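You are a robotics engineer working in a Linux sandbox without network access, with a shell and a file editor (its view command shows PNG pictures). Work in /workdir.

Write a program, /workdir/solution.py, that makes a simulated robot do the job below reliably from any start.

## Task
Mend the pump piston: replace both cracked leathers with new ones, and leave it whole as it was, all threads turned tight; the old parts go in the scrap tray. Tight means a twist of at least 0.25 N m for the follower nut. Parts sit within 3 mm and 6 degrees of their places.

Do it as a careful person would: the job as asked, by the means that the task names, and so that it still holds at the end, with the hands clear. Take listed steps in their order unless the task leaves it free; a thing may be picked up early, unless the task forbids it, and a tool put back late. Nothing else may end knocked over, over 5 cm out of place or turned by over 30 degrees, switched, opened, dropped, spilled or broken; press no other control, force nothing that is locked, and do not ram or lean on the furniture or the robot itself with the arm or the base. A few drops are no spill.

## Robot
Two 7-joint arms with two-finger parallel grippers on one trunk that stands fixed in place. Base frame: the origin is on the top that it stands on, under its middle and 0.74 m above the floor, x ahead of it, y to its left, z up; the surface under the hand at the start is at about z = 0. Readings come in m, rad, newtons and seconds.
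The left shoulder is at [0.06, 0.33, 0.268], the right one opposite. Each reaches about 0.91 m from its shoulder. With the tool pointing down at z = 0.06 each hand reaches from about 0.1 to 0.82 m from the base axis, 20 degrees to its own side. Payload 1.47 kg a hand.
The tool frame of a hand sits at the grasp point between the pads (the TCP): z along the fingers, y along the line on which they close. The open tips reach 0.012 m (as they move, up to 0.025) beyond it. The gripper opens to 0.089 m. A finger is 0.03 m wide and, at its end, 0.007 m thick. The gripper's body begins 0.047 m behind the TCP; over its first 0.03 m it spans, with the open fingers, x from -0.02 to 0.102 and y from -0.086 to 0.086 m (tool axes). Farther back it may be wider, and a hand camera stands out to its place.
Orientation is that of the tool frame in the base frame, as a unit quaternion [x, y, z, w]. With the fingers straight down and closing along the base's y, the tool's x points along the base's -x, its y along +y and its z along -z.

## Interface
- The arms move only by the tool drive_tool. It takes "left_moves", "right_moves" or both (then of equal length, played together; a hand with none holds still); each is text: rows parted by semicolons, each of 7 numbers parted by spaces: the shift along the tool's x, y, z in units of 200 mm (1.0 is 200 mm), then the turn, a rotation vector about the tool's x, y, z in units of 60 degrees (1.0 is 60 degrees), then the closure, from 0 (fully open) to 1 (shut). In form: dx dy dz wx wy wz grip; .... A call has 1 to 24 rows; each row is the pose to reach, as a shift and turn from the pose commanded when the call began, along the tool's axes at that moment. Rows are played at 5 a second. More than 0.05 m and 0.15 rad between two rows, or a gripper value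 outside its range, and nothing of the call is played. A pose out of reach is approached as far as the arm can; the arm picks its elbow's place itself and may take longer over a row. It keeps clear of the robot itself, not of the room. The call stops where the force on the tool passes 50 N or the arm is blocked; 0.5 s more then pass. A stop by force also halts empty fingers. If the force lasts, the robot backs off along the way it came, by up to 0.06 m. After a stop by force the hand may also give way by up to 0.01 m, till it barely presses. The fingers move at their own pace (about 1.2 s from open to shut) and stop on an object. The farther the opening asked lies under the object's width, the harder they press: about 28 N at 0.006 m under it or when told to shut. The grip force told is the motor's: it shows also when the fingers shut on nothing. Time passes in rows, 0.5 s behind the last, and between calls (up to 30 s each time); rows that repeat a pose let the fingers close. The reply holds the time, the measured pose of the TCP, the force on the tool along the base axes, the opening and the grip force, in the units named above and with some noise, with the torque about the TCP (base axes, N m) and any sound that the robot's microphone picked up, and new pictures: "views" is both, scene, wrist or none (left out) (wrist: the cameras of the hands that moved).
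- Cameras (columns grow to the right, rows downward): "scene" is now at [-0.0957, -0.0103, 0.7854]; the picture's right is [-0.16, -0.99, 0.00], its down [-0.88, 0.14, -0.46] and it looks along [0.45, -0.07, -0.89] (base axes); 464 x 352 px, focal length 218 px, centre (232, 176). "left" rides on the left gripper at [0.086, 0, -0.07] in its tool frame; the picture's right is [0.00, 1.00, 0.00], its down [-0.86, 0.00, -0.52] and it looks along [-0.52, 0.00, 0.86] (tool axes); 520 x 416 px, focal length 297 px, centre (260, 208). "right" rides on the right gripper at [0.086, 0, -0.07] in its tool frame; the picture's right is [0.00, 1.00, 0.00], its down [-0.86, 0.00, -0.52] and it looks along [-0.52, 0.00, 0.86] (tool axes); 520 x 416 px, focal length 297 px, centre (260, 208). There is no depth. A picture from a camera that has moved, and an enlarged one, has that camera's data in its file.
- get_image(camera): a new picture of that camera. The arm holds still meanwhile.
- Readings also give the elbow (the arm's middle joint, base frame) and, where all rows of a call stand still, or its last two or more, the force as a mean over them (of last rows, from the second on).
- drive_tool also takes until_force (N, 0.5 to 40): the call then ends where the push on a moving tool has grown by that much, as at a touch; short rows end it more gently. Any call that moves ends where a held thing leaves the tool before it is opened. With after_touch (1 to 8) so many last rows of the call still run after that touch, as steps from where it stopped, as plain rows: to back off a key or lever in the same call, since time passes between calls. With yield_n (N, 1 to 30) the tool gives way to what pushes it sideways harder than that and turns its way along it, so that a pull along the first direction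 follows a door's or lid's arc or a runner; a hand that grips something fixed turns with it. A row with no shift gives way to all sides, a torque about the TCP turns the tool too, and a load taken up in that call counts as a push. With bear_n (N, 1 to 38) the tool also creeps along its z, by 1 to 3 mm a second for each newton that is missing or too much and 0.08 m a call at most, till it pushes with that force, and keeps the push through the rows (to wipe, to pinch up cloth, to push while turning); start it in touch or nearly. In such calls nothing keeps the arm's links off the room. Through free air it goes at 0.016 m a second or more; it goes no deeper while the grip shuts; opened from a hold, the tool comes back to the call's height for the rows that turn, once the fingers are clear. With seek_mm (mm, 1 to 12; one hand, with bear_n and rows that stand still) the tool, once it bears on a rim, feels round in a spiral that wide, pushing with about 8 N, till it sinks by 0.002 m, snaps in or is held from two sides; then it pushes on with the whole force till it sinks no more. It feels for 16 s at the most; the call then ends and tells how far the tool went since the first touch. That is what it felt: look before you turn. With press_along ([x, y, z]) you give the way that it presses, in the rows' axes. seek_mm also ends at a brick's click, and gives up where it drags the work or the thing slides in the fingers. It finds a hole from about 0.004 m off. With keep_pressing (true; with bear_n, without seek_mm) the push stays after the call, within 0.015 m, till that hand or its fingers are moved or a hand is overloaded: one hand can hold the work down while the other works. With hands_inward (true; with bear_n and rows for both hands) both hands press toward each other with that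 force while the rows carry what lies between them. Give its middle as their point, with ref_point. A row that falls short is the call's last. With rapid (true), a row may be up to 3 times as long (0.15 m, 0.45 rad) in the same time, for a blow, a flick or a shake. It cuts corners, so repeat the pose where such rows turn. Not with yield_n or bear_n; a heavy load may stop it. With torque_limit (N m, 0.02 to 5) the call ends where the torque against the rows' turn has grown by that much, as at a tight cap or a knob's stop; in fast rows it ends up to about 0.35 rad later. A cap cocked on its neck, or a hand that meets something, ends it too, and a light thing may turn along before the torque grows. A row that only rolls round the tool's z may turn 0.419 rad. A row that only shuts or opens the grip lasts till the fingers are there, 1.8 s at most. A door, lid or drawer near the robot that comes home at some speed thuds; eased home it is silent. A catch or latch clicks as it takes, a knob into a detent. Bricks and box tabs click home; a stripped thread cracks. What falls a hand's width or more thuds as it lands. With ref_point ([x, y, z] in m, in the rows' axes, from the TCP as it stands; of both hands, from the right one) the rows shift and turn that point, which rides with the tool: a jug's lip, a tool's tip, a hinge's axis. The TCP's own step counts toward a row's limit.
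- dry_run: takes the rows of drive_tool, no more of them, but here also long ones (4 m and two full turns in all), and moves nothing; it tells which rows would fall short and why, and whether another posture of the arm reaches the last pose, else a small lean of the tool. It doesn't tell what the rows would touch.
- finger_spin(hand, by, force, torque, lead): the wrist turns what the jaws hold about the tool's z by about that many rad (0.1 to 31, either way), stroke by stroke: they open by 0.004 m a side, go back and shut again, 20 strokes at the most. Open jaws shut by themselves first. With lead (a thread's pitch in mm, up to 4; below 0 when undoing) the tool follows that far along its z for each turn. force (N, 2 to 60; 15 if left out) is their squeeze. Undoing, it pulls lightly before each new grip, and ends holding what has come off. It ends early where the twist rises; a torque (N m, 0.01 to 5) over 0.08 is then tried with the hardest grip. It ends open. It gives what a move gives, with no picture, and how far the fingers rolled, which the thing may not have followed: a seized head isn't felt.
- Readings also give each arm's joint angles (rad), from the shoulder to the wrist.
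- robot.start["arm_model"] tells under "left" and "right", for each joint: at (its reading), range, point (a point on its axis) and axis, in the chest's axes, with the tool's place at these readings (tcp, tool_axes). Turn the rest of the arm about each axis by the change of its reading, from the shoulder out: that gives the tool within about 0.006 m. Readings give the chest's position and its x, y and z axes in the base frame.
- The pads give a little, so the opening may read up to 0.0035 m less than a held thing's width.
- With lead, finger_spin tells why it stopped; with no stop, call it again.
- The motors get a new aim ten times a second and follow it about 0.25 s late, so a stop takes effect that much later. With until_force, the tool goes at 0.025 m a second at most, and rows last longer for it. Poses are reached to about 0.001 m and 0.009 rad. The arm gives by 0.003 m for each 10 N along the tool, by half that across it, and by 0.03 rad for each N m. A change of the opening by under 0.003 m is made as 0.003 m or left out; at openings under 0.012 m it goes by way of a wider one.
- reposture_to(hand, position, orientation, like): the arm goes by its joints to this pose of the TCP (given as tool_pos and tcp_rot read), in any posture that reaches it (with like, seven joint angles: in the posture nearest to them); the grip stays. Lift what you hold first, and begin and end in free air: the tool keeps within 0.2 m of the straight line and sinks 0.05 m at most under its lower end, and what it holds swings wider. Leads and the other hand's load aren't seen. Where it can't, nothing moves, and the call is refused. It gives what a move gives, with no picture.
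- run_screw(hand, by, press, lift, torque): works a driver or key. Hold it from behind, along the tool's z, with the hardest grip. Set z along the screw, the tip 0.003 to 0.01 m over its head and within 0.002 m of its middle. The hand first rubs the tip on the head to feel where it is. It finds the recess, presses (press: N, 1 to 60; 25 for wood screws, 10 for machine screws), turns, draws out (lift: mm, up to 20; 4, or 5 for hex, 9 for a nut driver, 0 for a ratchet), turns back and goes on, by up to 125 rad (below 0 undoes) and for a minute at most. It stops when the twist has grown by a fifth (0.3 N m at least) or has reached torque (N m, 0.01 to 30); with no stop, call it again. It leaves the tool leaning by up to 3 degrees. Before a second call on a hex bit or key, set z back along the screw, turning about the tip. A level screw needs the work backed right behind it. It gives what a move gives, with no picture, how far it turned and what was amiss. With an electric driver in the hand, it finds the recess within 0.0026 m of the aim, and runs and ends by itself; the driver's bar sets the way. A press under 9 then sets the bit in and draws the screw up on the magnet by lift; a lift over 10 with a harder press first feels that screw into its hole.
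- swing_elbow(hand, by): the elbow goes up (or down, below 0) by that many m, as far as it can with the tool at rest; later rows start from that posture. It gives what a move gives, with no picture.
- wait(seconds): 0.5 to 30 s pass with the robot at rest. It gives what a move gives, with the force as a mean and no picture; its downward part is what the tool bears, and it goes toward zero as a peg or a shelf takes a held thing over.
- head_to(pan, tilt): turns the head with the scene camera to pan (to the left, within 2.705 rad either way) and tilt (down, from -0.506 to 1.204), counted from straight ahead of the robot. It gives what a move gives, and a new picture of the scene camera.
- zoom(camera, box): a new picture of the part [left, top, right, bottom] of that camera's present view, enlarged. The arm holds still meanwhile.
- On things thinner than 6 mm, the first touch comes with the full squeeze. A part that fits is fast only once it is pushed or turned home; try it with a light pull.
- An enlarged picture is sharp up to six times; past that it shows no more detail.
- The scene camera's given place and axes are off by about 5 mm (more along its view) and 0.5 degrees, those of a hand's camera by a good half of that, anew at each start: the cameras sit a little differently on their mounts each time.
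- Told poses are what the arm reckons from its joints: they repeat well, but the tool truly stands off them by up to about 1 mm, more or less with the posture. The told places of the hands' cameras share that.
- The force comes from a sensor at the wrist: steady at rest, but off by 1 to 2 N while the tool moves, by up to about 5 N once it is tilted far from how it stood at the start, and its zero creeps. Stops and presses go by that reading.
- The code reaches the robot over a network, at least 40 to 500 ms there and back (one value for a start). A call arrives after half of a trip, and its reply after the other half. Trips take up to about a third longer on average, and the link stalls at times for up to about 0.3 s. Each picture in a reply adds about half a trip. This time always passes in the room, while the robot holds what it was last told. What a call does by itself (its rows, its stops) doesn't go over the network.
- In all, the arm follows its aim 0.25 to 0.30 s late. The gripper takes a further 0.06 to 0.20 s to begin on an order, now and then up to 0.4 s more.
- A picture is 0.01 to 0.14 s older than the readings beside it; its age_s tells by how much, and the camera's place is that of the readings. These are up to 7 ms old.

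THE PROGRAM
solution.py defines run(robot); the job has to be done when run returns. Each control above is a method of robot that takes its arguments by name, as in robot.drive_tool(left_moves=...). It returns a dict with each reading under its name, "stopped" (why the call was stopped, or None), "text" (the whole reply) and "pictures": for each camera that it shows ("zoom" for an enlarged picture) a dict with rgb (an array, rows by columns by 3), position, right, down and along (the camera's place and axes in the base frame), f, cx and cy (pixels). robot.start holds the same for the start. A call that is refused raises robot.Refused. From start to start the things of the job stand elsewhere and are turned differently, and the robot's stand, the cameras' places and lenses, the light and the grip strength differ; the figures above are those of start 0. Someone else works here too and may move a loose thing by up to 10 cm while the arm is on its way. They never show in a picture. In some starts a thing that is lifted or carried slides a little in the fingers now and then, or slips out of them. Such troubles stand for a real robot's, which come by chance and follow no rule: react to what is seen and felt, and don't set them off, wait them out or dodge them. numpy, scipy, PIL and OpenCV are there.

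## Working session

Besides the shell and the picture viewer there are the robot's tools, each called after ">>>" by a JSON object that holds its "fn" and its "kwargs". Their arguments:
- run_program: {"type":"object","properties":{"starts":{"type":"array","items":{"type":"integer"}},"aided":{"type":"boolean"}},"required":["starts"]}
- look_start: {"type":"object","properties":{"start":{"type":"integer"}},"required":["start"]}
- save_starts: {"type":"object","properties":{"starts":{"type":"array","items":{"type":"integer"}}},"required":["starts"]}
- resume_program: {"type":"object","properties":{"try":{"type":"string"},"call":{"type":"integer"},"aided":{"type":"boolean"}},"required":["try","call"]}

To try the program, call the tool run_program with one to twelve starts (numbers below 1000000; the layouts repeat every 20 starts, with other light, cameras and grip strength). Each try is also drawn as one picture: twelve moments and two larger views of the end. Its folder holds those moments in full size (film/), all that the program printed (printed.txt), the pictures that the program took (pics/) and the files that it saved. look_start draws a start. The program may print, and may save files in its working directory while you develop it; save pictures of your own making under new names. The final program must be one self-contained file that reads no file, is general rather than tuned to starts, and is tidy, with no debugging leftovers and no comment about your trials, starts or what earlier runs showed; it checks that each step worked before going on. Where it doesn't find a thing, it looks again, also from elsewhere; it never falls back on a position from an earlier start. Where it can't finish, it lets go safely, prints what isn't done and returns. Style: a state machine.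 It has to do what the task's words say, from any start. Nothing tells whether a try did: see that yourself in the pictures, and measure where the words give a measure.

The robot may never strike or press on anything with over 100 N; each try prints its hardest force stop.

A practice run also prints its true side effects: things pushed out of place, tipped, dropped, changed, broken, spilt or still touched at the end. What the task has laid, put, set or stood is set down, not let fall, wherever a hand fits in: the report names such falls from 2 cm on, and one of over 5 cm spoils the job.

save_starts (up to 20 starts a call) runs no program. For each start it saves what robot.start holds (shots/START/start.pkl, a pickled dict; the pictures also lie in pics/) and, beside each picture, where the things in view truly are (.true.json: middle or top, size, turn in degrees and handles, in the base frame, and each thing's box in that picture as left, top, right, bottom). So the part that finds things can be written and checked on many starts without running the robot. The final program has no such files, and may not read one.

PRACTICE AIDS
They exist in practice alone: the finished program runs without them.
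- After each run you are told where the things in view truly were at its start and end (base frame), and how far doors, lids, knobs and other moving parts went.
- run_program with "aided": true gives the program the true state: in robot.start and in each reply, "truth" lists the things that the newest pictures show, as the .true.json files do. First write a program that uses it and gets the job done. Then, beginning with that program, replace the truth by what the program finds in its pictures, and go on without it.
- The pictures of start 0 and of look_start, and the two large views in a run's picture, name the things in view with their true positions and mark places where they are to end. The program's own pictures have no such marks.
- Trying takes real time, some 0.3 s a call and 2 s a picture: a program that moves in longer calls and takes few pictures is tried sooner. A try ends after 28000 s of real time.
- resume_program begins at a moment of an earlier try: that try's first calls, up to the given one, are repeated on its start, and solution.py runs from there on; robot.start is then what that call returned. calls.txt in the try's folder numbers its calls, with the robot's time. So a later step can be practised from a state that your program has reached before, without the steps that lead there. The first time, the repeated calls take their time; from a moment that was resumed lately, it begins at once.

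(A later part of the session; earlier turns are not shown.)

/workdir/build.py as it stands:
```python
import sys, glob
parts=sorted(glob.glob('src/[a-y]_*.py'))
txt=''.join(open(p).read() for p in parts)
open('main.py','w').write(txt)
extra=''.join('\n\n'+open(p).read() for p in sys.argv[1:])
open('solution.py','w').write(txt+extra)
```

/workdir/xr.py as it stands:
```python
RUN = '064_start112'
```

```bash
cd /workdir && ls && wc -l src/*.py && cat mkx.sh sh.sh x4.py && diff -r src_v7 src | head -400
```

```text
an.py
build.py
cal.pkl
cal_an.py
cal_an2.py
cal_data.py
cal_show.py
dev.py
dl.sh
drop.py
dv.py
e1.py
e2.py
e3.py
e4.py
ed.py
explore_old.py
final_a.py
lg.sh
lib.py
lint.py
main.py
mg.py
mk.py
mkx.sh
mont.py
off.py
pics
pk.py
pv.py
rp.py
runs
sh.sh
shots
sl.py
solution.py
src
src_v1
src_v2
src_v3
src_v4
src_v5
src_v6
src_v7
start0
t1.py
t10.py
t11.py
t12.py
t13.py
t14.py
t15.py
t16.py
t17.py
t18.py
t19.py
t2.py
t20.py
t21.py
t22.py
t23.py
t24.py
t25.py
t26.py
t27.py
t28.py
t29.py
t3.py
t4.py
t5.py
t6.py
t7.py
t8.py
t9.py
tab.py
vt.py
x1.py
x2.py
x3.py
x4.py
xr.py
   63 src/a_head.py
  299 src/b_vision.py
   97 src/c_find.py
  313 src/d_arm.py
  308 src/e_bench.py
  692 src/f_job.py
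 1772 total
#!/bin/bash
# mkx.sh RUN file
echo "RUN = '$1'" > /workdir/xr.py; cd /workdir; python3 build.py dev.py xr.py ${2:-x4.py}
#!/bin/bash
d=$(ls -d /workdir/runs/* | tail -${1:-1} | head -1); echo $d
grep -v "tumbled s\|fit s\|reposture\|dry:" $d/log.txt | sed 's/follower nut/nut/g; s/\[ *-\?[0-9]\.[0-9 ] .*\]$//' | cut -c1-150 | tail -${2:-30}
import re
def revive(robot, run):
    job = load_state(robot, '061_start173', 47)
    t = open('/workdir/runs/%s/log.txt' % run).read()
    b = job.bench
    m = re.search(r'survey leaf \((.*?) s.*?tray \((.*?) s.*?plate \((.*?) s.*?new \[array\(\[(.*?)\]\), array\(\[(.*?)\]\)\]', t)
    P = lambda s: Placing(float(s.split()[0]), float(s.split()[1]), np.radians(float(s.split()[2])))
    b.leaflet, b.tray, plate = P(m[1]), P(m[2]), P(m[3])
    for p, s in zip(b.new, (m[4], m[5])): p.stand_at(np.array(s.split(','), float))
    m = re.search(r'calibrate \[([^\]]*)\] stud \[(.*?)\]', t)
    job.arm.mount_error = np.array(m[1].split(), float) / 1000
    b.place_piston(*np.array(m[2].split(), float)[:2], plate.yaw)
    for a in job.arms:
        a.read(robot.start); a.closure = 1 - min(a.gap, FULL_GAP) / FULL_GAP; a.parked = False
        pic = robot.get_image(camera=a.side)['pictures'][a.side]
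        a.lens = View(pic, a.pose.to_tool(np.array(pic['position']))); a.lens.axes = a.pose.turn.inv().apply(a.lens.axes)
        a.overhead = a.pose.at_height(0.25)
    return job
def save_state(job): pass
import os
CASES = {}
def run(robot):
    job = revive(robot, RUN)
    bench, nut = job.bench, job.bench.nut
    bench.lose(nut, job.arm.pose.position)
    def next_state():
        if bench.held: return None if job.held_well() and job.holder is job.arm else job.lay_aside
        return job.search if nut.missing else job.fetch
    job.next_state = next_state
    job.wanted = lambda: nut
    job.finish = lambda: None
    job.survey = job.recover
    global MOST_REPEATS
    MOST_REPEATS = 4
    try: job.run()
    except Exception: log(traceback.format_exc())
    log('END')
diff -r src_v7/d_arm.py src/d_arm.py
40a41,43
>     def shifted(self, by):
>         return Pose(self.position + by, self.turn)
> 
42c45
<         return Pose(self.position + by * UP, self.turn)
---
>         return self.shifted(by * UP)
diff -r src_v7/e_bench.py src/e_bench.py
4a5,7
> DRAG = 0.04         # how far a part is drawn out of a tight spot at a time
> 
> 
73a77,96
>     @property
>     def is_on_rim(self):
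>         return abs(self.axis[2]) < 0.6
> 
>     def hooking(self, way, yaw, lean):
>         """The pose at which the lower corner of the shut fingers is in its hole, or behind it if it is on its rim."""
>         turn, spot = pointing_down(yaw, lean), self.top - 6 * MM * UP
>         if self.is_on_rim:
>             behind = self.shape.height / 2 + self.shape.radius * abs(self.axis[2]) + 8 * MM
>             spot = self.centre + 0.65 * self.shape.radius * UP - behind * way
>         return Pose(spot - turn.apply([-0.015 * np.sign(lean), 0, tip_length(0.0)]), turn)
> 
>     def hooks(self, way):
>         """The ways to get hold of it so as to draw it that way, best with the hand leaning ahead."""
>         for lean, yaw in itertools.product((0.5, -0.5, 0.8, -0.8), YAWS):
>             pose = self.hooking(way, yaw, lean)
>             ahead = -unit(pose.turn.apply(UP) * [1, 1, 0]) @ way
>             if ahead > -0.3:
>                 yield 0.2 * (abs(lean) - ahead), yaw, lean, pose
> 
161a185,196
>     def way_out(self, part):
>         """The way in which a part can be drawn to where it has most room; one on its rim goes along its axis."""
>         ways = np.stack([np.cos(YAWS), np.sin(YAWS), 0 * YAWS], -1)
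>         if part.is_on_rim:
>             ways = unit(np.outer((1, -1), part.axis) * [1, 1, 0])
> 
>         def room(way):
>             places = (part.centre + share * DRAG * way for share in (0.5, 1.0))
>             return sum(min(self.clearance(place[None], part), room_to_robot(place) - 0.1) for place in places)
> 
>         return max(ways, key=room)
> 
265,266c300,302
< def is_bare(view, spot):
<     colour = view.sample(view.colour, disc(spot, 0.04))
---
> def is_bare(view, spot, held):
>     """Whether nothing lies on a spot, as far as the held part, given by its corners, lets it be seen."""
>     colour = view.sample(view.colour * view.mask_without(held, *view.fingers)[..., None], disc(spot, 0.04))
diff -r src_v7/f_job.py src/f_job.py
123,124c123
<             square = [Pose(pose.position + LEEWAY * np.array([x, y, -0.7]), pose.turn)
<                       for x, y in ((1, 1), (1, -1), (-1, -1), (-1, 1))]
---
>             square = [pose.shifted(LEEWAY * np.array([x, y, -0.7])) for x, y in ((1, 1), (1, -1), (-1, -1), (-1, 1))]
167a167,172
>     def held_outline(self):
>         """Points that span the held part, with a little to spare."""
>         shape = self.bench.held.shape
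>         faces = [point for z in (2 * MM, -shape.height - 2 * MM) for point in disc(z * UP, shape.radius + 5 * MM)]
>         return self.holder.pose.to_base(self.held_top + tilt_onto(UP, self.held_axis).apply(faces))
> 
409c414
<         """Places on the table near the piston with room for the held part and the hand, the handiest first."""
---
>         """Places near the piston with room for the held part and the hand, best away from the table's edge."""
417c422
<                     cost = options[0][0] + 4 * radius + 20 * max(0.0, 0.085 - room) \
---
>                     cost = options[0][0] + 4 * radius - 0.4 * np.cos(angle) + 20 * max(0.0, 0.085 - room) \
431c436
<                 if is_bare(arm.look(), spot):
---
>                 if is_bare(arm.look(), spot, self.held_outline()):
470,487c475,494
<     def hover_over(self, arm, part):
<         """Bring the open hand over a loose part. Returns the yaw and lean to take it with, or None if out of reach."""
<         gap = part.width + 0.014
<         self.make_way_for(arm)
<         for _ in range(4):
<             plan = self.plan(arm, self.options(arm, part.grips(), gap, part))
<             if plan is None and arm.pose.position[2] < FREE_AIR:        # the present posture may be the obstacle
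<                 arm.straighten()
<                 plan = self.plan(arm, self.options(arm, part.grips(), gap, part))
<             if plan is None:
<                 return None
<             yaw, lean, route = plan
<             self.follow(arm, route[:-1])
<             arm.open_to(gap)
<             shape = part.shape
<             if self.sight_loose(arm, part) < LEEWAY and part.shape is shape:
<                 return yaw, lean
<         raise Trouble(f'the {part.name} does not stay in its place')
---
>     def hover_over(self, part, options_for):
>         """Bring an open hand over a loose part. Returns the arm, yaw and lean of the option that is in reach, if any."""
>         for arm in sorted(self.arms, key=lambda each: each.strain_at(part.top) - 0.03 * (each is self.arm)):
>             self.make_way_for(arm)
>             for _ in range(4):
>                 plan = self.plan(arm, options_for(arm))
>                 if plan is None and arm.pose.position[2] < FREE_AIR:        # the present posture may be the obstacle
>                     arm.straighten()
>                     plan = self.plan(arm, options_for(arm))
>                 if plan is None:
>                     break
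>                 yaw, lean, route = plan
>                 self.follow(arm, route[:-1])
>                 arm.open_to(part.width + 0.014)
>                 shape = part.shape
>                 if self.sight_loose(arm, part) < LEEWAY and part.shape is shape:
>                     return arm, yaw, lean
>             else:
>                 raise Trouble(f'the {part.name} does not stay in its place')
>         return None, None, None
492,498c499,501
<         for arm in sorted(self.arms, key=lambda each: each.strain_at(part.top) - 0.03 * (each is self.arm)):
<             grip = self.hover_over(arm, part)
<             if grip:
<                 break
<         else:
<             part.doubt()
<             raise OutOfReach(f'no hand reaches the {part.name}')
---
>         arm, *grip = self.hover_over(part, lambda arm: self.options(arm, part.grips(), part.width + 0.014, part))
>         if arm is None:
>             return self.drag
507a511,534
>         return None
> 
>     def drag(self):
>         """Draw a part that no hand can take into the open with the shut fingers; one on its rim falls over."""
>         bench, part = self.bench, self.wanted()
>         way = bench.way_out(part)
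> 
>         def ends(arm):
>             starts = self.options(arm, part.hooks(way), 0.0, part)
>             return self.options(arm, ((*rest, pose.shifted(DRAG * way)) for *rest, pose in starts), 0.0, part)
> 
>         arm, yaw, lean = self.hover_over(part, ends)
>         if arm is None:
>             part.doubt()
>             raise OutOfReach(f'no hand reaches the {part.name}')
>         over = part.hooking(way, yaw, lean).raised(0.02)
>         arm.shut()
>         arm.move(over.shifted(DRAG * way), 5 * MM, until_force=4)
>         arm.glide(over, 5 * MM, until_force=4)
>         arm.glide(arm.pose.raised(-0.02), 2 * MM, until_force=2)
>         arm.glide(arm.pose.shifted(DRAG * way), 4 * MM, until_force=10)
>         arm.draw_back()
>         bench.lose(part, part.centre + DRAG * way)
>         raise Trouble(f'the {part.name} could not be taken where it lay')
```

```bash
cd /workdir && cat src/f_job.py
```

```text
# ------------------------------------------------------------------ the job

APPROACH = 0.07         # from this height over its goal the hand goes straight down
LEEWAY = 6 * MM         # a goal has to be in reach this far to each side
MOST_STEPS, MOST_REPEATS = 200, 8           # the job is given up after so many states, or the same trouble so often


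class Job:
    """The state machine. Each state does one step and checks it; what is known picks the next."""

    def __init__(self, robot):
        self.robot = robot
        self.arms = [Arm(robot, 'right'), Arm(robot, 'left')]
        self.arm = self.holder = None               # the arm that works on the piston, the arm that holds a part
        self.home_yaw = 0.0
        self.bench = Bench()
        self.held_top = self.held_axis = None       # the held part in the tool frame
        self.crooked = False                        # it cannot be made out how that part lies
        self.calibrated = self.tight = self.inspected = False

    def run(self):
        state, troubles = self.survey, Counter()
        for _ in range(MOST_STEPS):
            try:
                state = state() or self.next_state()
            except (Trouble, self.robot.Refused) as trouble:
                print(f'{state.__name__}: {trouble}')
                state = self.regroup if isinstance(trouble, OutOfReach) else self.recover
                troubles[str(trouble)] += 1
            if state is None or MOST_REPEATS in troubles.values():
                break
        self.finish()

    def next_state(self):
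        bench = self.bench
        if self.arm is None:
            return self.survey
        if not self.calibrated:
            return self.calibrate
        if bench.held:
            if bench.held.scrap:
                return self.scrap
            if bench.held.shape is UPTURNED and self.held_well():
                return self.turn_over
            return self.thread_on if bench.stripped and self.holder is self.arm and self.held_well() else self.lay_aside
        if bench.lost():
            return self.search
        if self.wanted():
            return self.fetch
        if not bench.stripped:
            return self.unscrew if bench.stack[-1] is bench.nut else self.pull_off
        if not self.tight:
            return self.tighten
        return None if self.inspected else self.inspect

    def wanted(self):
        """The loose part that has to be picked up next, if any."""
        bench = self.bench
        for part in bench.old:
            if part not in bench.stack and part not in bench.scrapped:
                return part
        return bench.mended[len(bench.stack)] if bench.stripped and len(bench.stack) < len(SEATS) else None

    # ---- ways for the hand

    def route(self, arm, goal, *then):
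        """A clear way up, across and down to goal that the arm can follow, and on to the poses after it."""
        points = hand_points(arm.gap)
        start = arm.pose
        hub = np.array([0.3, (start.position[1] + goal.position[1]) / 2, 0.0])
        for detour in (False, True):
            for height in TRAVEL_HEIGHTS:
                level = max(height, goal.position[2])
                across = [Pose(hub + level * UP, goal.turn)] * detour + [goal.at_height(level)]
                route = [start.at_height(max(level, start.position[2])), *across]
                swept = arm.sweep(route[0], route[1:], 0.025)
                if self.bench.clearance(np.concatenate([pose.to_base(points) for pose in swept])) > 0.025:
                    if arm.can_follow([*route, goal, *then]):
                        return [*route, goal]
                    break
        return None

    def follow(self, arm, route):
        """Go along a route; far from the work, where things may stand that are not known, by touch."""
        for pose in route:
            if not arm.pose.is_near(pose, 3 * MM, 0.02):
                far = self.bench.plate and np.linalg.norm(pose.position[:2] - self.bench.stud[:2]) > 0.5
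                arm.move(pose, **{'until_force': 15} if far else {})
                self.check_hold()

    def travel(self, arm, goal):
        self.make_way_for(arm)
        route = self.route(arm, goal)
        if route is None:
            raise OutOfReach('no way leads there')
        self.follow(arm, route)

    def make_way_for(self, arm):
        for other in self.arms:
            if other is not arm:
                other.park()
        if arm and (arm.parked or abs(arm.joints[2]) > 0.9) and not self.bench.held:
            arm.straighten()

    def options(self, arm, poses, gap, apart_from=None):
        """Of the poses (as lopsidedness, yaw, lean, pose), those at which the hand has room, the handiest first."""
        points, options = hand_points(gap), []
        for lopsided, yaw, lean, pose in poses:
            hand = pose.to_base(points)
            room = min(self.bench.clearance(hand + rise * UP, apart_from) for rise in (0.0, APPROACH))
            wrist = abs(arm.wrist_at(pose))
            if room > 4 * MM and hand[:, 2].min() > 0 and wrist < 2.8:
                cost = 0.3 * abs(wrap(yaw - self.home_yaw)) + 10 * lopsided + 120 * max(0.0, 0.022 - room) \
                    + 2 * max(0.0, wrist - 2.2) + 3 * sum(pose.is_near(goal, 0.25, 0.4) for goal in arm.missed)
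                options.append((cost, yaw, lean, pose))
        return sorted(options, key=lambda option: option[0])

    def plan(self, arm, options):
        """The first option that the arm can reach: its yaw, its lean and the way to above it."""
        for _, yaw, lean, pose in options:
            square = [pose.shifted(LEEWAY * np.array([x, y, -0.7])) for x, y in ((1, 1), (1, -1), (-1, -1), (-1, 1))]
            route = self.route(arm, pose.raised(APPROACH), *square, pose, pose.at_height(TRAVEL_HEIGHTS[0]))
            if route:
                return yaw, lean, route
        return None

    def carrying(self, top, yaw, lean=0.0):
        """The pose at which the held part has its top face there, level but for the lean."""
        turn = pointing_down(yaw)
        turn = tilt_onto(turn.apply(self.held_axis), UP) * turn * Rotation.from_euler('y', lean)
        return Pose(top - turn.apply(self.held_top), turn).raised(self.bench.held.shape.radius * abs(np.sin(lean)))

    def resting(self, spot, yaw, lean):
        """The pose at which the held part touches down on a spot, or the finger tips where they stand out under it."""
        part = self.bench.held
        pose = self.carrying(spot + part.shape.height * UP, yaw, lean)
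        return pose.raised(max(0.0, spot[2] + 0.5 * MM - pose.to_base(finger_points(part.width))[:, 2].min()))

    def placings(self, spot, yaws):
        """The ways to set the held part down on a spot."""
        return ((abs(lean), yaw, lean, self.resting(spot, yaw, lean)) for lean in LEANS[:3] for yaw in yaws)

    def over_piston(self, z):
        return Pose(self.bench.on_axis(z), pointing_down(self.home_yaw))

    # ---- holding

    def grip(self, arm, part):
        arm.shut()
        if abs(arm.gap - part.width) > 4 * MM:
            if part in self.bench.stack:
                self.bench.lose(part, part.top)
            elif part is not self.bench.held:
                part.doubt()
            raise Trouble(f'the fingers did not close on the {part.name}')
        self.take_hold(arm, part)

    def take_hold(self, arm, part):
        top, axis = part.face_for(arm.pose.turn)
        self.bench.held, self.holder, self.crooked = part, arm, False
        self.held_top = arm.pose.to_tool(top) * [1, 0, 1]
        self.held_axis = unit(arm.pose.turn.inv().apply(axis) * [1, 0, 1])
        arm.closure = 1.0

    def held_outline(self):
        """Points that span the held part, with a little to spare."""
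        shape = self.bench.held.shape
        faces = [point for z in (2 * MM, -shape.height - 2 * MM) for point in disc(z * UP, shape.radius + 5 * MM)]
        return self.holder.pose.to_base(self.held_top + tilt_onto(UP, self.held_axis).apply(faces))

    def has_dropped(self):
        return self.bench.held and self.holder.gap < self.bench.held.width - 8 * MM

    def check_hold(self):
        if self.has_dropped():
            raise Trouble(f'the {self.bench.held.name} has left the fingers')

    def measure_held(self):
        """See how the part lies in the fingers."""
        arm, part = self.holder, self.bench.held
        view = arm.look_closely(arm.pose.to_base(self.held_top - 6 * MM * self.held_axis))
        top, axis = arm.pose.to_base(self.held_top), arm.pose.turn.apply(self.held_axis)
        shapes = part.shapes if part.fallen else [part.shape]
        x, y, z = arm.pose.turn.as_matrix().T
        for reach in (1, 3):
            freedoms = [shift(x, reach * 5 * MM), shift(y, MM), shift(z, reach * 4 * MM, 1.3 * MM),
                        tilt(y, reach * 0.15)]
            fits = {shape: fit_ring(view, self.bench.round_stud(shape, top), top, axis, freedoms) for shape in shapes}
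            shape, fit = max(fits.items(), key=lambda item: item[1].support)
            self.crooked = fit.support < 0.42
            if not self.crooked:
                part.shape = shape
                self.held_top, self.held_axis = arm.pose.to_tool(fit.top), arm.pose.turn.inv().apply(fit.axis)
                return
        arm.shut()
        self.check_hold()

    def held_well(self):
        part = self.bench.held
        depth = tip_length(part.width) - self.held_top[2]
        return not self.crooked and self.held_axis[2] < -np.cos(0.12) and abs(self.held_top[0]) < 7 * MM \
            and abs(depth - part.grip_depth) < 5.5 * MM

    def let_go(self):
        arm, part = self.holder, self.bench.held
        part.stand_at(arm.pose.to_base(self.held_top))
        arm.open_to(arm.gap + 9 * MM)
        self.bench.held = None

    def set_down(self, spot, yaw, lean):
        """Lower the held part till it stands on that spot, let go and draw back."""
        arm, part = self.holder, self.bench.held
        self.follow(arm, [self.resting(spot, yaw, lean).raised(0.045)])
        self.measure_held()
        goal = self.resting(spot, yaw, lean)
        stopped = arm.glide(goal.raised(8 * MM + arm.slack), 5 * MM, until_force=4) \
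            or arm.glide(goal.raised(-12 * MM - arm.slack), 2 * MM, until_force=2)
        self.check_hold()
        if not stopped or arm.pose.position[2] - goal.position[2] > (0.03 if self.crooked else 7 * MM + arm.slack):
            raise Trouble(f'the {part.name} did not come to rest where it should')
        self.let_go()
        if self.crooked:
            self.bench.lose(part, spot)
            raise Trouble(f'the {part.name} lay crooked in the fingers and has to be taken anew')
        part.top[2] = spot[2] + part.shape.height
        arm.move(arm.pose.raised(APPROACH), 0.015)

    # ---- looking

    def head_views(self, around):
        """The head's picture and enlarged parts of it, each with the means to enlarge a spot."""
        self.make_way_for(None)
        head = View(self.robot.head_to(pan=0.0, tilt=1.1)['pictures']['scene']).balance(around)

        def enlarge(point, half=0.05):
            view = View(self.robot.zoom(camera='scene', box=head.box_round(point, half))['pictures']['zoom'])
            view.colour -= head.table
            return view

        yield head, enlarge
        for ahead, side in ((0, 0), (0, 0.25), (0, -0.25), (-0.25, 0)):
            yield enlarge(np.array([around[0] + ahead, around[1] + side, 0.03]), 0.27), enlarge

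    def hand_views(self, around):
        """A hand's pictures from above one place after another, each with the means to enlarge a spot."""
        for ahead, side in ((0, 0), (-0.12, 0.12), (0.12, -0.12), (-0.12, -0.2), (0, 0.25), (0, -0.45), (0, 0.45)):
            place = np.array([max(around[0] + ahead, 0.18), around[1] + side, 0.36])
            arm = self.arms[int(place[1] > 0.3)]
            self.make_way_for(arm)
            route = self.route(arm, Pose(place, pointing_down(arm.outward * np.pi / 2, 0.5)))
            if route:
                self.follow(arm, route)
                arm.open_to(FULL_GAP)
                yield arm.look(), partial(arm.look_closely, half=0.05)

    def views(self, around):
        return (view for view, _ in itertools.chain(self.head_views(around), self.hand_views(around)))

    def find_loose(self, part, view, enlarge, around, reach):
        bench = self.bench
        if not part.fallen and bench.find_level(view, part, around, reach):
            return True
        return any(bench.find_tumbled(enlarge(place), part, place, needed)
                   for place, needed in bench.likely_places(view, part, around, reach))

    def sight_loose(self, arm, part):
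        """Look at a loose part. Returns how far it lies from where it was thought to be, or its rim does."""
        before, axis = part.centre, part.axis
        if not arm.lens.shows(arm.pose.to_tool(before)):
            return 0.0
        if not self.find_loose(part, arm.look(), arm.look_closely, before, 0.14):
            part.doubt()
            raise Trouble(f'the {part.name} is not where it was')
        return max(np.linalg.norm(part.centre - before), part.shape.radius * np.linalg.norm(np.cross(part.axis, axis)))

    def sight_on_piston(self, part, z, reach):
        """Look for a part on the stud near that height, and measure how high it stands."""
        top = self.bench.on_axis(z)
        view = self.arm.look_closely(top)
        fit = fit_ring(view, self.bench.round_stud(part.shape, top), top, UP, [*sliding(MM), shift(UP, reach)])
        off = fit.top - top
        if not is_sure(fit, part.tint, 0.47) or np.hypot(off[0], off[1]) > 3 * MM or abs(off[2]) > reach + MM:
            return False
        part.stand_at(self.bench.on_axis(fit.top[2]))
        return True

    def sight_nut(self):
        nut = self.bench.nut
        if not self.sight_on_piston(nut, nut.top[2], 0.012):
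            self.bench.lose(nut, nut.top)
            raise Trouble('the nut is not seen on the piston')

    # ---- states: getting ready

    def survey(self):
        """Find the leaflet, the piston, the tray and the new leathers, and choose the arm."""
        bench, middle = self.bench, np.array([0.27, 0.0, 0.0])
        for view in self.views(middle):
            if not bench.leaflet:
                bench.find_leaflet(view)
            if not bench.tray:
                bench.find_tray(view)
            if not view.shows_parts:
                continue
            if not bench.plate:
                bench.find_piston(view)
            for part in bench.new:
                if bench.plate and part.missing:
                    bench.find_level(view, part, bench.stud, 0.55)
            if bench.leaflet and bench.tray and bench.plate and not bench.lost():
                break
        else:
            raise Trouble('the leaflet, the piston, the tray or a new leather is not found')
        to_the_left = (bench.stud[1] + bench.tray.y) / 2 > 0.1
< truncated lines 317-371 >

    def nut_is_loose(self):
        """Try a nut that is seen at the end of its thread with a light pull."""
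        arm, start = self.arm, self.arm.pose
        if self.bench.nut.top[2] < THREAD_END - MM:
            return False
        arm.shut()
        if arm.glide(start.raised(6 * MM), 2 * MM, until_force=6):
            arm.move(start)
            return False
        return True

    def unscrew(self):
        """Turn the nut off its thread and lift it."""
        arm, nut = self.arm, self.bench.nut
        for _ in range(5):
            self.reach_round(nut)
            if self.nut_is_loose() or 'come off' in arm.spin(by=-31, force=30, lead=-1.4):
                break
            self.sight_nut()
        else:
            raise Trouble('the nut does not come off')
        nut.top = arm.pose.to_base([0, 0, tip_length(nut.width) - nut.grip_depth])
        self.take_hold(arm, nut)
        self.lift_off()

    def pull_off(self):
        """Lift the top leather or the spacer off the stud."""
        part = self.bench.stack[-1]
        self.reach_round(part)
        self.grip(self.arm, part)
        self.lift_off()

    def lift_off(self):
        arm, part = self.arm, self.bench.stack.pop()
        rise = STUD_TOP + 6 * MM + part.shape.height - part.top[2]
        arm.move(arm.pose.raised(max(rise, 5 * MM)), 5 * MM, until_force=15)
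        self.check_hold()
        arm.move(arm.pose.at_height(TRAVEL_HEIGHTS[0]), 0.02)
        self.measure_held()

    def free_spots(self):
        """Places near the piston with room for the held part and the hand, best away from the table's edge."""
        bench, part, spots = self.bench, self.bench.held, []
        for radius, angle in itertools.product((0.13, 0.16, 0.19, 0.22), YAWS):
            spot = bench.on_axis(0.0) + radius * np.array([np.cos(angle), np.sin(angle), 0.0])
            room, robot_room = bench.clearance(spot[None]), room_to_robot(spot)
            if room > 0.05 and robot_room > 0.14 and spot[0] > 0.1 and not bench.floor_at(spot):
                options = self.options(self.holder, self.placings(spot, YAWS[::3]), part.width + 0.016)
                if options:
                    cost = options[0][0] + 4 * radius - 0.4 * np.cos(angle) + 20 * max(0.0, 0.085 - room) \
                        + 10 * max(0.0, 0.22 - robot_room) + 30 * self.arm.strain_at(spot)
                    spots.append((cost, spot, options))
        return [entry[1:] for entry in sorted(spots, key=lambda entry: entry[0])]

    def lay_aside(self):
        """Set the held part down on a bare spot: to keep it for later, or to take it anew."""
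        arm, part = self.holder, self.bench.held
        covered = []
        for spot, options in self.free_spots()[:20]:
            plan = all(np.linalg.norm(spot - other) > 0.05 for other in covered) and self.plan(arm, options[:3])
            if plan:
                yaw, lean, route = plan
                self.follow(arm, route[:-1])
                if is_bare(arm.look(), spot, self.held_outline()):
                    self.set_down(spot, yaw, lean)
                    self.sight_loose(arm, part)
                    return
                covered.append(spot)
        raise OutOfReach(f'there is no free spot for the {part.name}')

    def scrap(self):
        """Set a cracked leather down in the free half of the tray."""
        bench, arm, part = self.bench, self.holder, self.bench.held
        for _ in range(4):
            before = bench.tray
            slots = [before.to_base([way * 0.036, 0, TRAY_FLOOR]) for way in (1, -1)]
            spot = max(slots, key=lambda slot: bench.clearance(slot[None] + 0.04 * UP)
                       - 0.01 * np.linalg.norm(slot - bench.stud))
            plan = self.plan(arm, self.options(arm, self.placings(spot, YAWS), part.width + 9 * MM))
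            if plan is None:
                if arm is not self.arm or not self.held_well():
                    return self.lay_aside
                raise OutOfReach('the tray is out of reach')
            yaw, lean, route = plan
            self.follow(arm, route[:-1])
            if not bench.find_tray(arm.look()):
                self.search_tray()
            elif np.linalg.norm(bench.tray.to_own(spot) - before.to_own(spot)) < 5 * MM:
                break
        else:
            raise Trouble('the tray does not stay in its place')
        self.set_down(spot, yaw, lean)
        bench.scrapped.append(part)
        if not bench.is_in_tray(arm.look(), part):
            bench.lose(part, part.top)

    def search_tray(self):
        if not any(self.bench.find_tray(view) for view in self.views(self.bench.tray.to_base(np.zeros(3)))):
            raise Trouble('the tray is not found')

    # ---- states: building it up

    def hover_over(self, part, options_for):
        """Bring an open hand over a loose part. Returns the arm, yaw and lean of the option that is in reach, if any."""
        for arm in sorted(self.arms, key=lambda each: each.strain_at(part.top) - 0.03 * (each is self.arm)):
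            self.make_way_for(arm)
            for _ in range(4):
                plan = self.plan(arm, options_for(arm))
                if plan is None and arm.pose.position[2] < FREE_AIR:        # the present posture may be the obstacle
                    arm.straighten()
                    plan = self.plan(arm, options_for(arm))
                if plan is None:
                    break
                yaw, lean, route = plan
                self.follow(arm, route[:-1])
                arm.open_to(part.width + 0.014)
                shape = part.shape
                if self.sight_loose(arm, part) < LEEWAY and part.shape is shape:
                    return arm, yaw, lean
            else:
                raise Trouble(f'the {part.name} does not stay in its place')
        return None, None, None

    def fetch(self):
        """Pick a loose part up, looking at it again on the way down."""
        part = self.wanted()
        arm, *grip = self.hover_over(part, lambda arm: self.options(arm, part.grips(), part.width + 0.014, part))
        if arm is None:
            return self.drag
        gently = {'step': 5 * MM, 'until_force': 4}
        for height in (APPROACH, 0.0):
            arm.move(part.gripping(*grip).raised(height), **gently if part.fallen or not height else {})
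            if (height or not part.fallen) and self.sight_loose(arm, part) > 5 * MM + arm.slack:
                raise Trouble(f'the {part.name} has moved')
        arm.settle(part.gripping(*grip), 0.6 * MM)
        self.grip(arm, part)
        arm.move(arm.pose.raised(0.04), 0.01, **{'until_force': 15} if part.fallen else {})
        self.measure_held()
        return None

    def drag(self):
        """Draw a part that no hand can take into the open with the shut fingers; one on its rim falls over."""
        bench, part = self.bench, self.wanted()
        way = bench.way_out(part)

        def ends(arm):
            starts = self.options(arm, part.hooks(way), 0.0, part)
            return self.options(arm, ((*rest, pose.shifted(DRAG * way)) for *rest, pose in starts), 0.0, part)

        arm, yaw, lean = self.hover_over(part, ends)
        if arm is None:
            part.doubt()
            raise OutOfReach(f'no hand reaches the {part.name}')
        over = part.hooking(way, yaw, lean).raised(0.02)
        arm.shut()
        arm.move(over.shifted(DRAG * way), 5 * MM, until_force=4)
        arm.glide(over, 5 * MM, until_force=4)
        arm.glide(arm.pose.raised(-0.02), 2 * MM, until_force=2)
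        arm.glide(arm.pose.shifted(DRAG * way), 4 * MM, until_force=10)
        arm.draw_back()
        bench.lose(part, part.centre + DRAG * way)
        raise Trouble(f'the {part.name} could not be taken where it lay')

    def turn_over(self):
        """Hand a leather that lies cup up to the other hand, which takes it from the opposite side."""
        giver, part = self.holder, self.bench.held
        taker = next(arm for arm in self.arms if arm is not giver)
        level = pointing_down(giver.outward * np.pi / 2, np.pi / 2)
        giver.straighten()
        self.follow(giver, [Pose(np.array([0.30, 0.02 * giver.outward, 0.42]), level)])
        self.measure_held()
        if self.crooked:
            return
        part.top, part.axis = giver.pose.to_base(self.held_top), giver.pose.turn.apply(self.held_axis)
        across = unit(np.cross(giver.pose.turn.apply([0, 1, 0]), part.axis))
        turn = Rotation.from_matrix(np.transpose([np.cross(across, part.axis), across, part.axis]))
        if turn.apply([1, 0, 0])[0] < 0:
            turn = turn * Rotation.from_euler('z', np.pi)
        beyond = part.shape.height - part.grip_depth + tip_length(part.width)
        taking = Pose(part.top - beyond * part.axis, turn)
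        taker.open_to(part.width + 0.016)
        taker.straighten()
        try:
            taker.move(Pose(taking.to_base([0, 0, -0.08]), turn))
            taker.move(taking, 4 * MM, until_force=4)
            taker.settle(taking, 0.6 * MM)
            part.turn_over()
            self.grip(taker, part)
            giver.open_to(FULL_GAP)
        finally:
            if self.holder is giver:
                part.shape = UPTURNED
                taker.open_to(FULL_GAP)
            for arm in (taker, giver):
                arm.glide(Pose(arm.pose.to_base([0, 0, -0.05]), arm.pose.turn), 0.01)
        giver.park()
        taker.straighten()
        self.measure_held()

    def slide_down(self, seat):
        """Lower the held part along the stud, feeling for the way if it sticks. Returns whether it is seen there."""
        arm = self.arm

        def height():
            return arm.pose.to_base(self.held_top)[2] - seat

        stopped = arm.glide(arm.pose.raised(-height()), 2.25 * MM, until_force=12)
        self.check_hold()
        if stopped and height() > 2 * MM:
            arm.drive([arm.pose] * 4, bear_n=8, seek_mm=3)
        self.measure_held()
        return not self.crooked and abs(height()) < 2.5 * MM

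    def thread_on(self):
        """Slide the held part down the stud onto its seat."""
        bench, arm, part = self.bench, self.arm, self.bench.held
        self.travel(arm, self.carrying(bench.on_axis(STUD_TOP + part.shape.height + 0.012), self.home_yaw))
        self.measure_held()
        if not self.held_well():
            return
        seat = bench.next_seat(part)
        mouth = STUD_TOP + part.shape.inner[-1][1] + 2.5 * MM
        start = self.carrying(bench.on_axis(mouth), self.home_yaw)
        arm.move(start, 5 * MM, until_force=6)
        arm.settle(start)
        if not any(self.slide_down(seat) for _ in range(2)):
            raise Trouble(f'the {part.name} does not go down onto its seat')
        self.let_go()
        part.stand_at(bench.on_axis(part.top[2]))
        if part is not bench.nut:
            arm.move(arm.pose.at_height(0.2), 0.015)
            if not self.sight_on_piston(part, seat, 6 * MM):
                bench.lose(part, part.top)
                raise Trouble(f'the {part.name} is not seen on its seat')
        bench.stack.append(part)

    def tighten(self):
        """Run the nut down its thread till the twist is there, and see that it sits on the leather."""
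        arm, nut = self.arm, self.bench.nut
        for _ in range(5):
            self.reach_round(nut)
            stopped = arm.spin(by=31, force=30, lead=1.5, torque=TIGHTEN_TO)
            self.sight_nut()
            if 'torque asked for' in stopped:
                if abs(nut.top[2] - SEATS[-1]) > 1.5 * MM:
                    print('The nut binds above its seat and is set on anew.')
                    return self.unscrew
                self.tight = True
                return None
        raise Trouble('the nut does not get tight')

    def inspect(self):
        """A last look with the hands clear: the cracked leathers have to lie in the tray."""
        bench = self.bench
        self.arm.draw_back()
        around = bench.tray.to_base(np.zeros(3))
        view = next((view for view in self.views(around) if view.shows_parts and bench.find_tray(view)), None)
        if view is None:
            raise Trouble('the tray is not found')
        for part in bench.old:
            if not bench.is_in_tray(view, part):
                bench.lose(part, part.top)
        self.inspected = not bench.lost()

    # ---- states: when something has gone wrong

    def recover(self):
        """Get the hands clear, and note a part that has left the fingers."""
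        bench = self.bench
        if bench.held:
            self.holder.shut()
        if self.has_dropped():
            bench.lose(bench.held, self.holder.pose.position)
        for arm in self.arms:
            if not arm.parked:
                if not (bench.held and arm is self.holder):
                    arm.open_to(max(arm.gap + 6 * MM, 0.06))
                arm.draw_back()

    def regroup(self):
        """Get the hands clear and start again from upright postures."""
        self.recover()
        for arm in self.arms:
            if not arm.parked:
                arm.straighten()

    def search(self):
        """Find a part that has fallen or has been moved: round the stud, perched on its top, or on the table."""
        bench, part = self.bench, self.bench.lost()
        around = part.top
        if part.fallen and len(bench.stack) < len(SEATS) and np.linalg.norm(around[:2] - bench.stud[:2]) < 0.06:
            self.travel(self.arm, self.over_piston(0.2))
            if self.sight_on_piston(part, bench.next_seat(part), 6 * MM):
                bench.stack.append(part)
                return None if part is bench.nut else self.pull_off
            if bench.find_tumbled(self.arm.look_closely(bench.stud, 0.05), part, bench.stud, 0.55):
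                return None
        near, wide = self.hand_views(around), self.head_views(around)
        for view, enlarge in itertools.chain(itertools.islice(near, 1), wide, near):
            if view.shows_parts and self.find_loose(part, view, enlarge, view.aim, 0.45):
                return None
        raise Trouble(f'the {part.name} is not found')

    def finish(self):
        """Set down what is still in hand, take the hands away and say how things stand."""
        bench = self.bench
        if bench.held:
            self.holder.glide(self.holder.pose.at_height(0.0), 5 * MM, until_force=4)
            self.let_go()
        for arm in self.arms:
            arm.draw_back()
        self.make_way_for(None)
        undone = [f'the {part.name} is not in the scrap tray' for part in bench.old if part not in bench.scrapped]
        undone += [f'the {part.name} is not on the piston' for part in bench.mended if part not in bench.stack]
        undone += ['the nut is not turned tight'] * (not self.tight)
        print('Not done: ' + '; '.join(undone) + '.' if undone else 'The piston is mended and the nut is tight.')


def run(robot):
    Job(robot).run()
```

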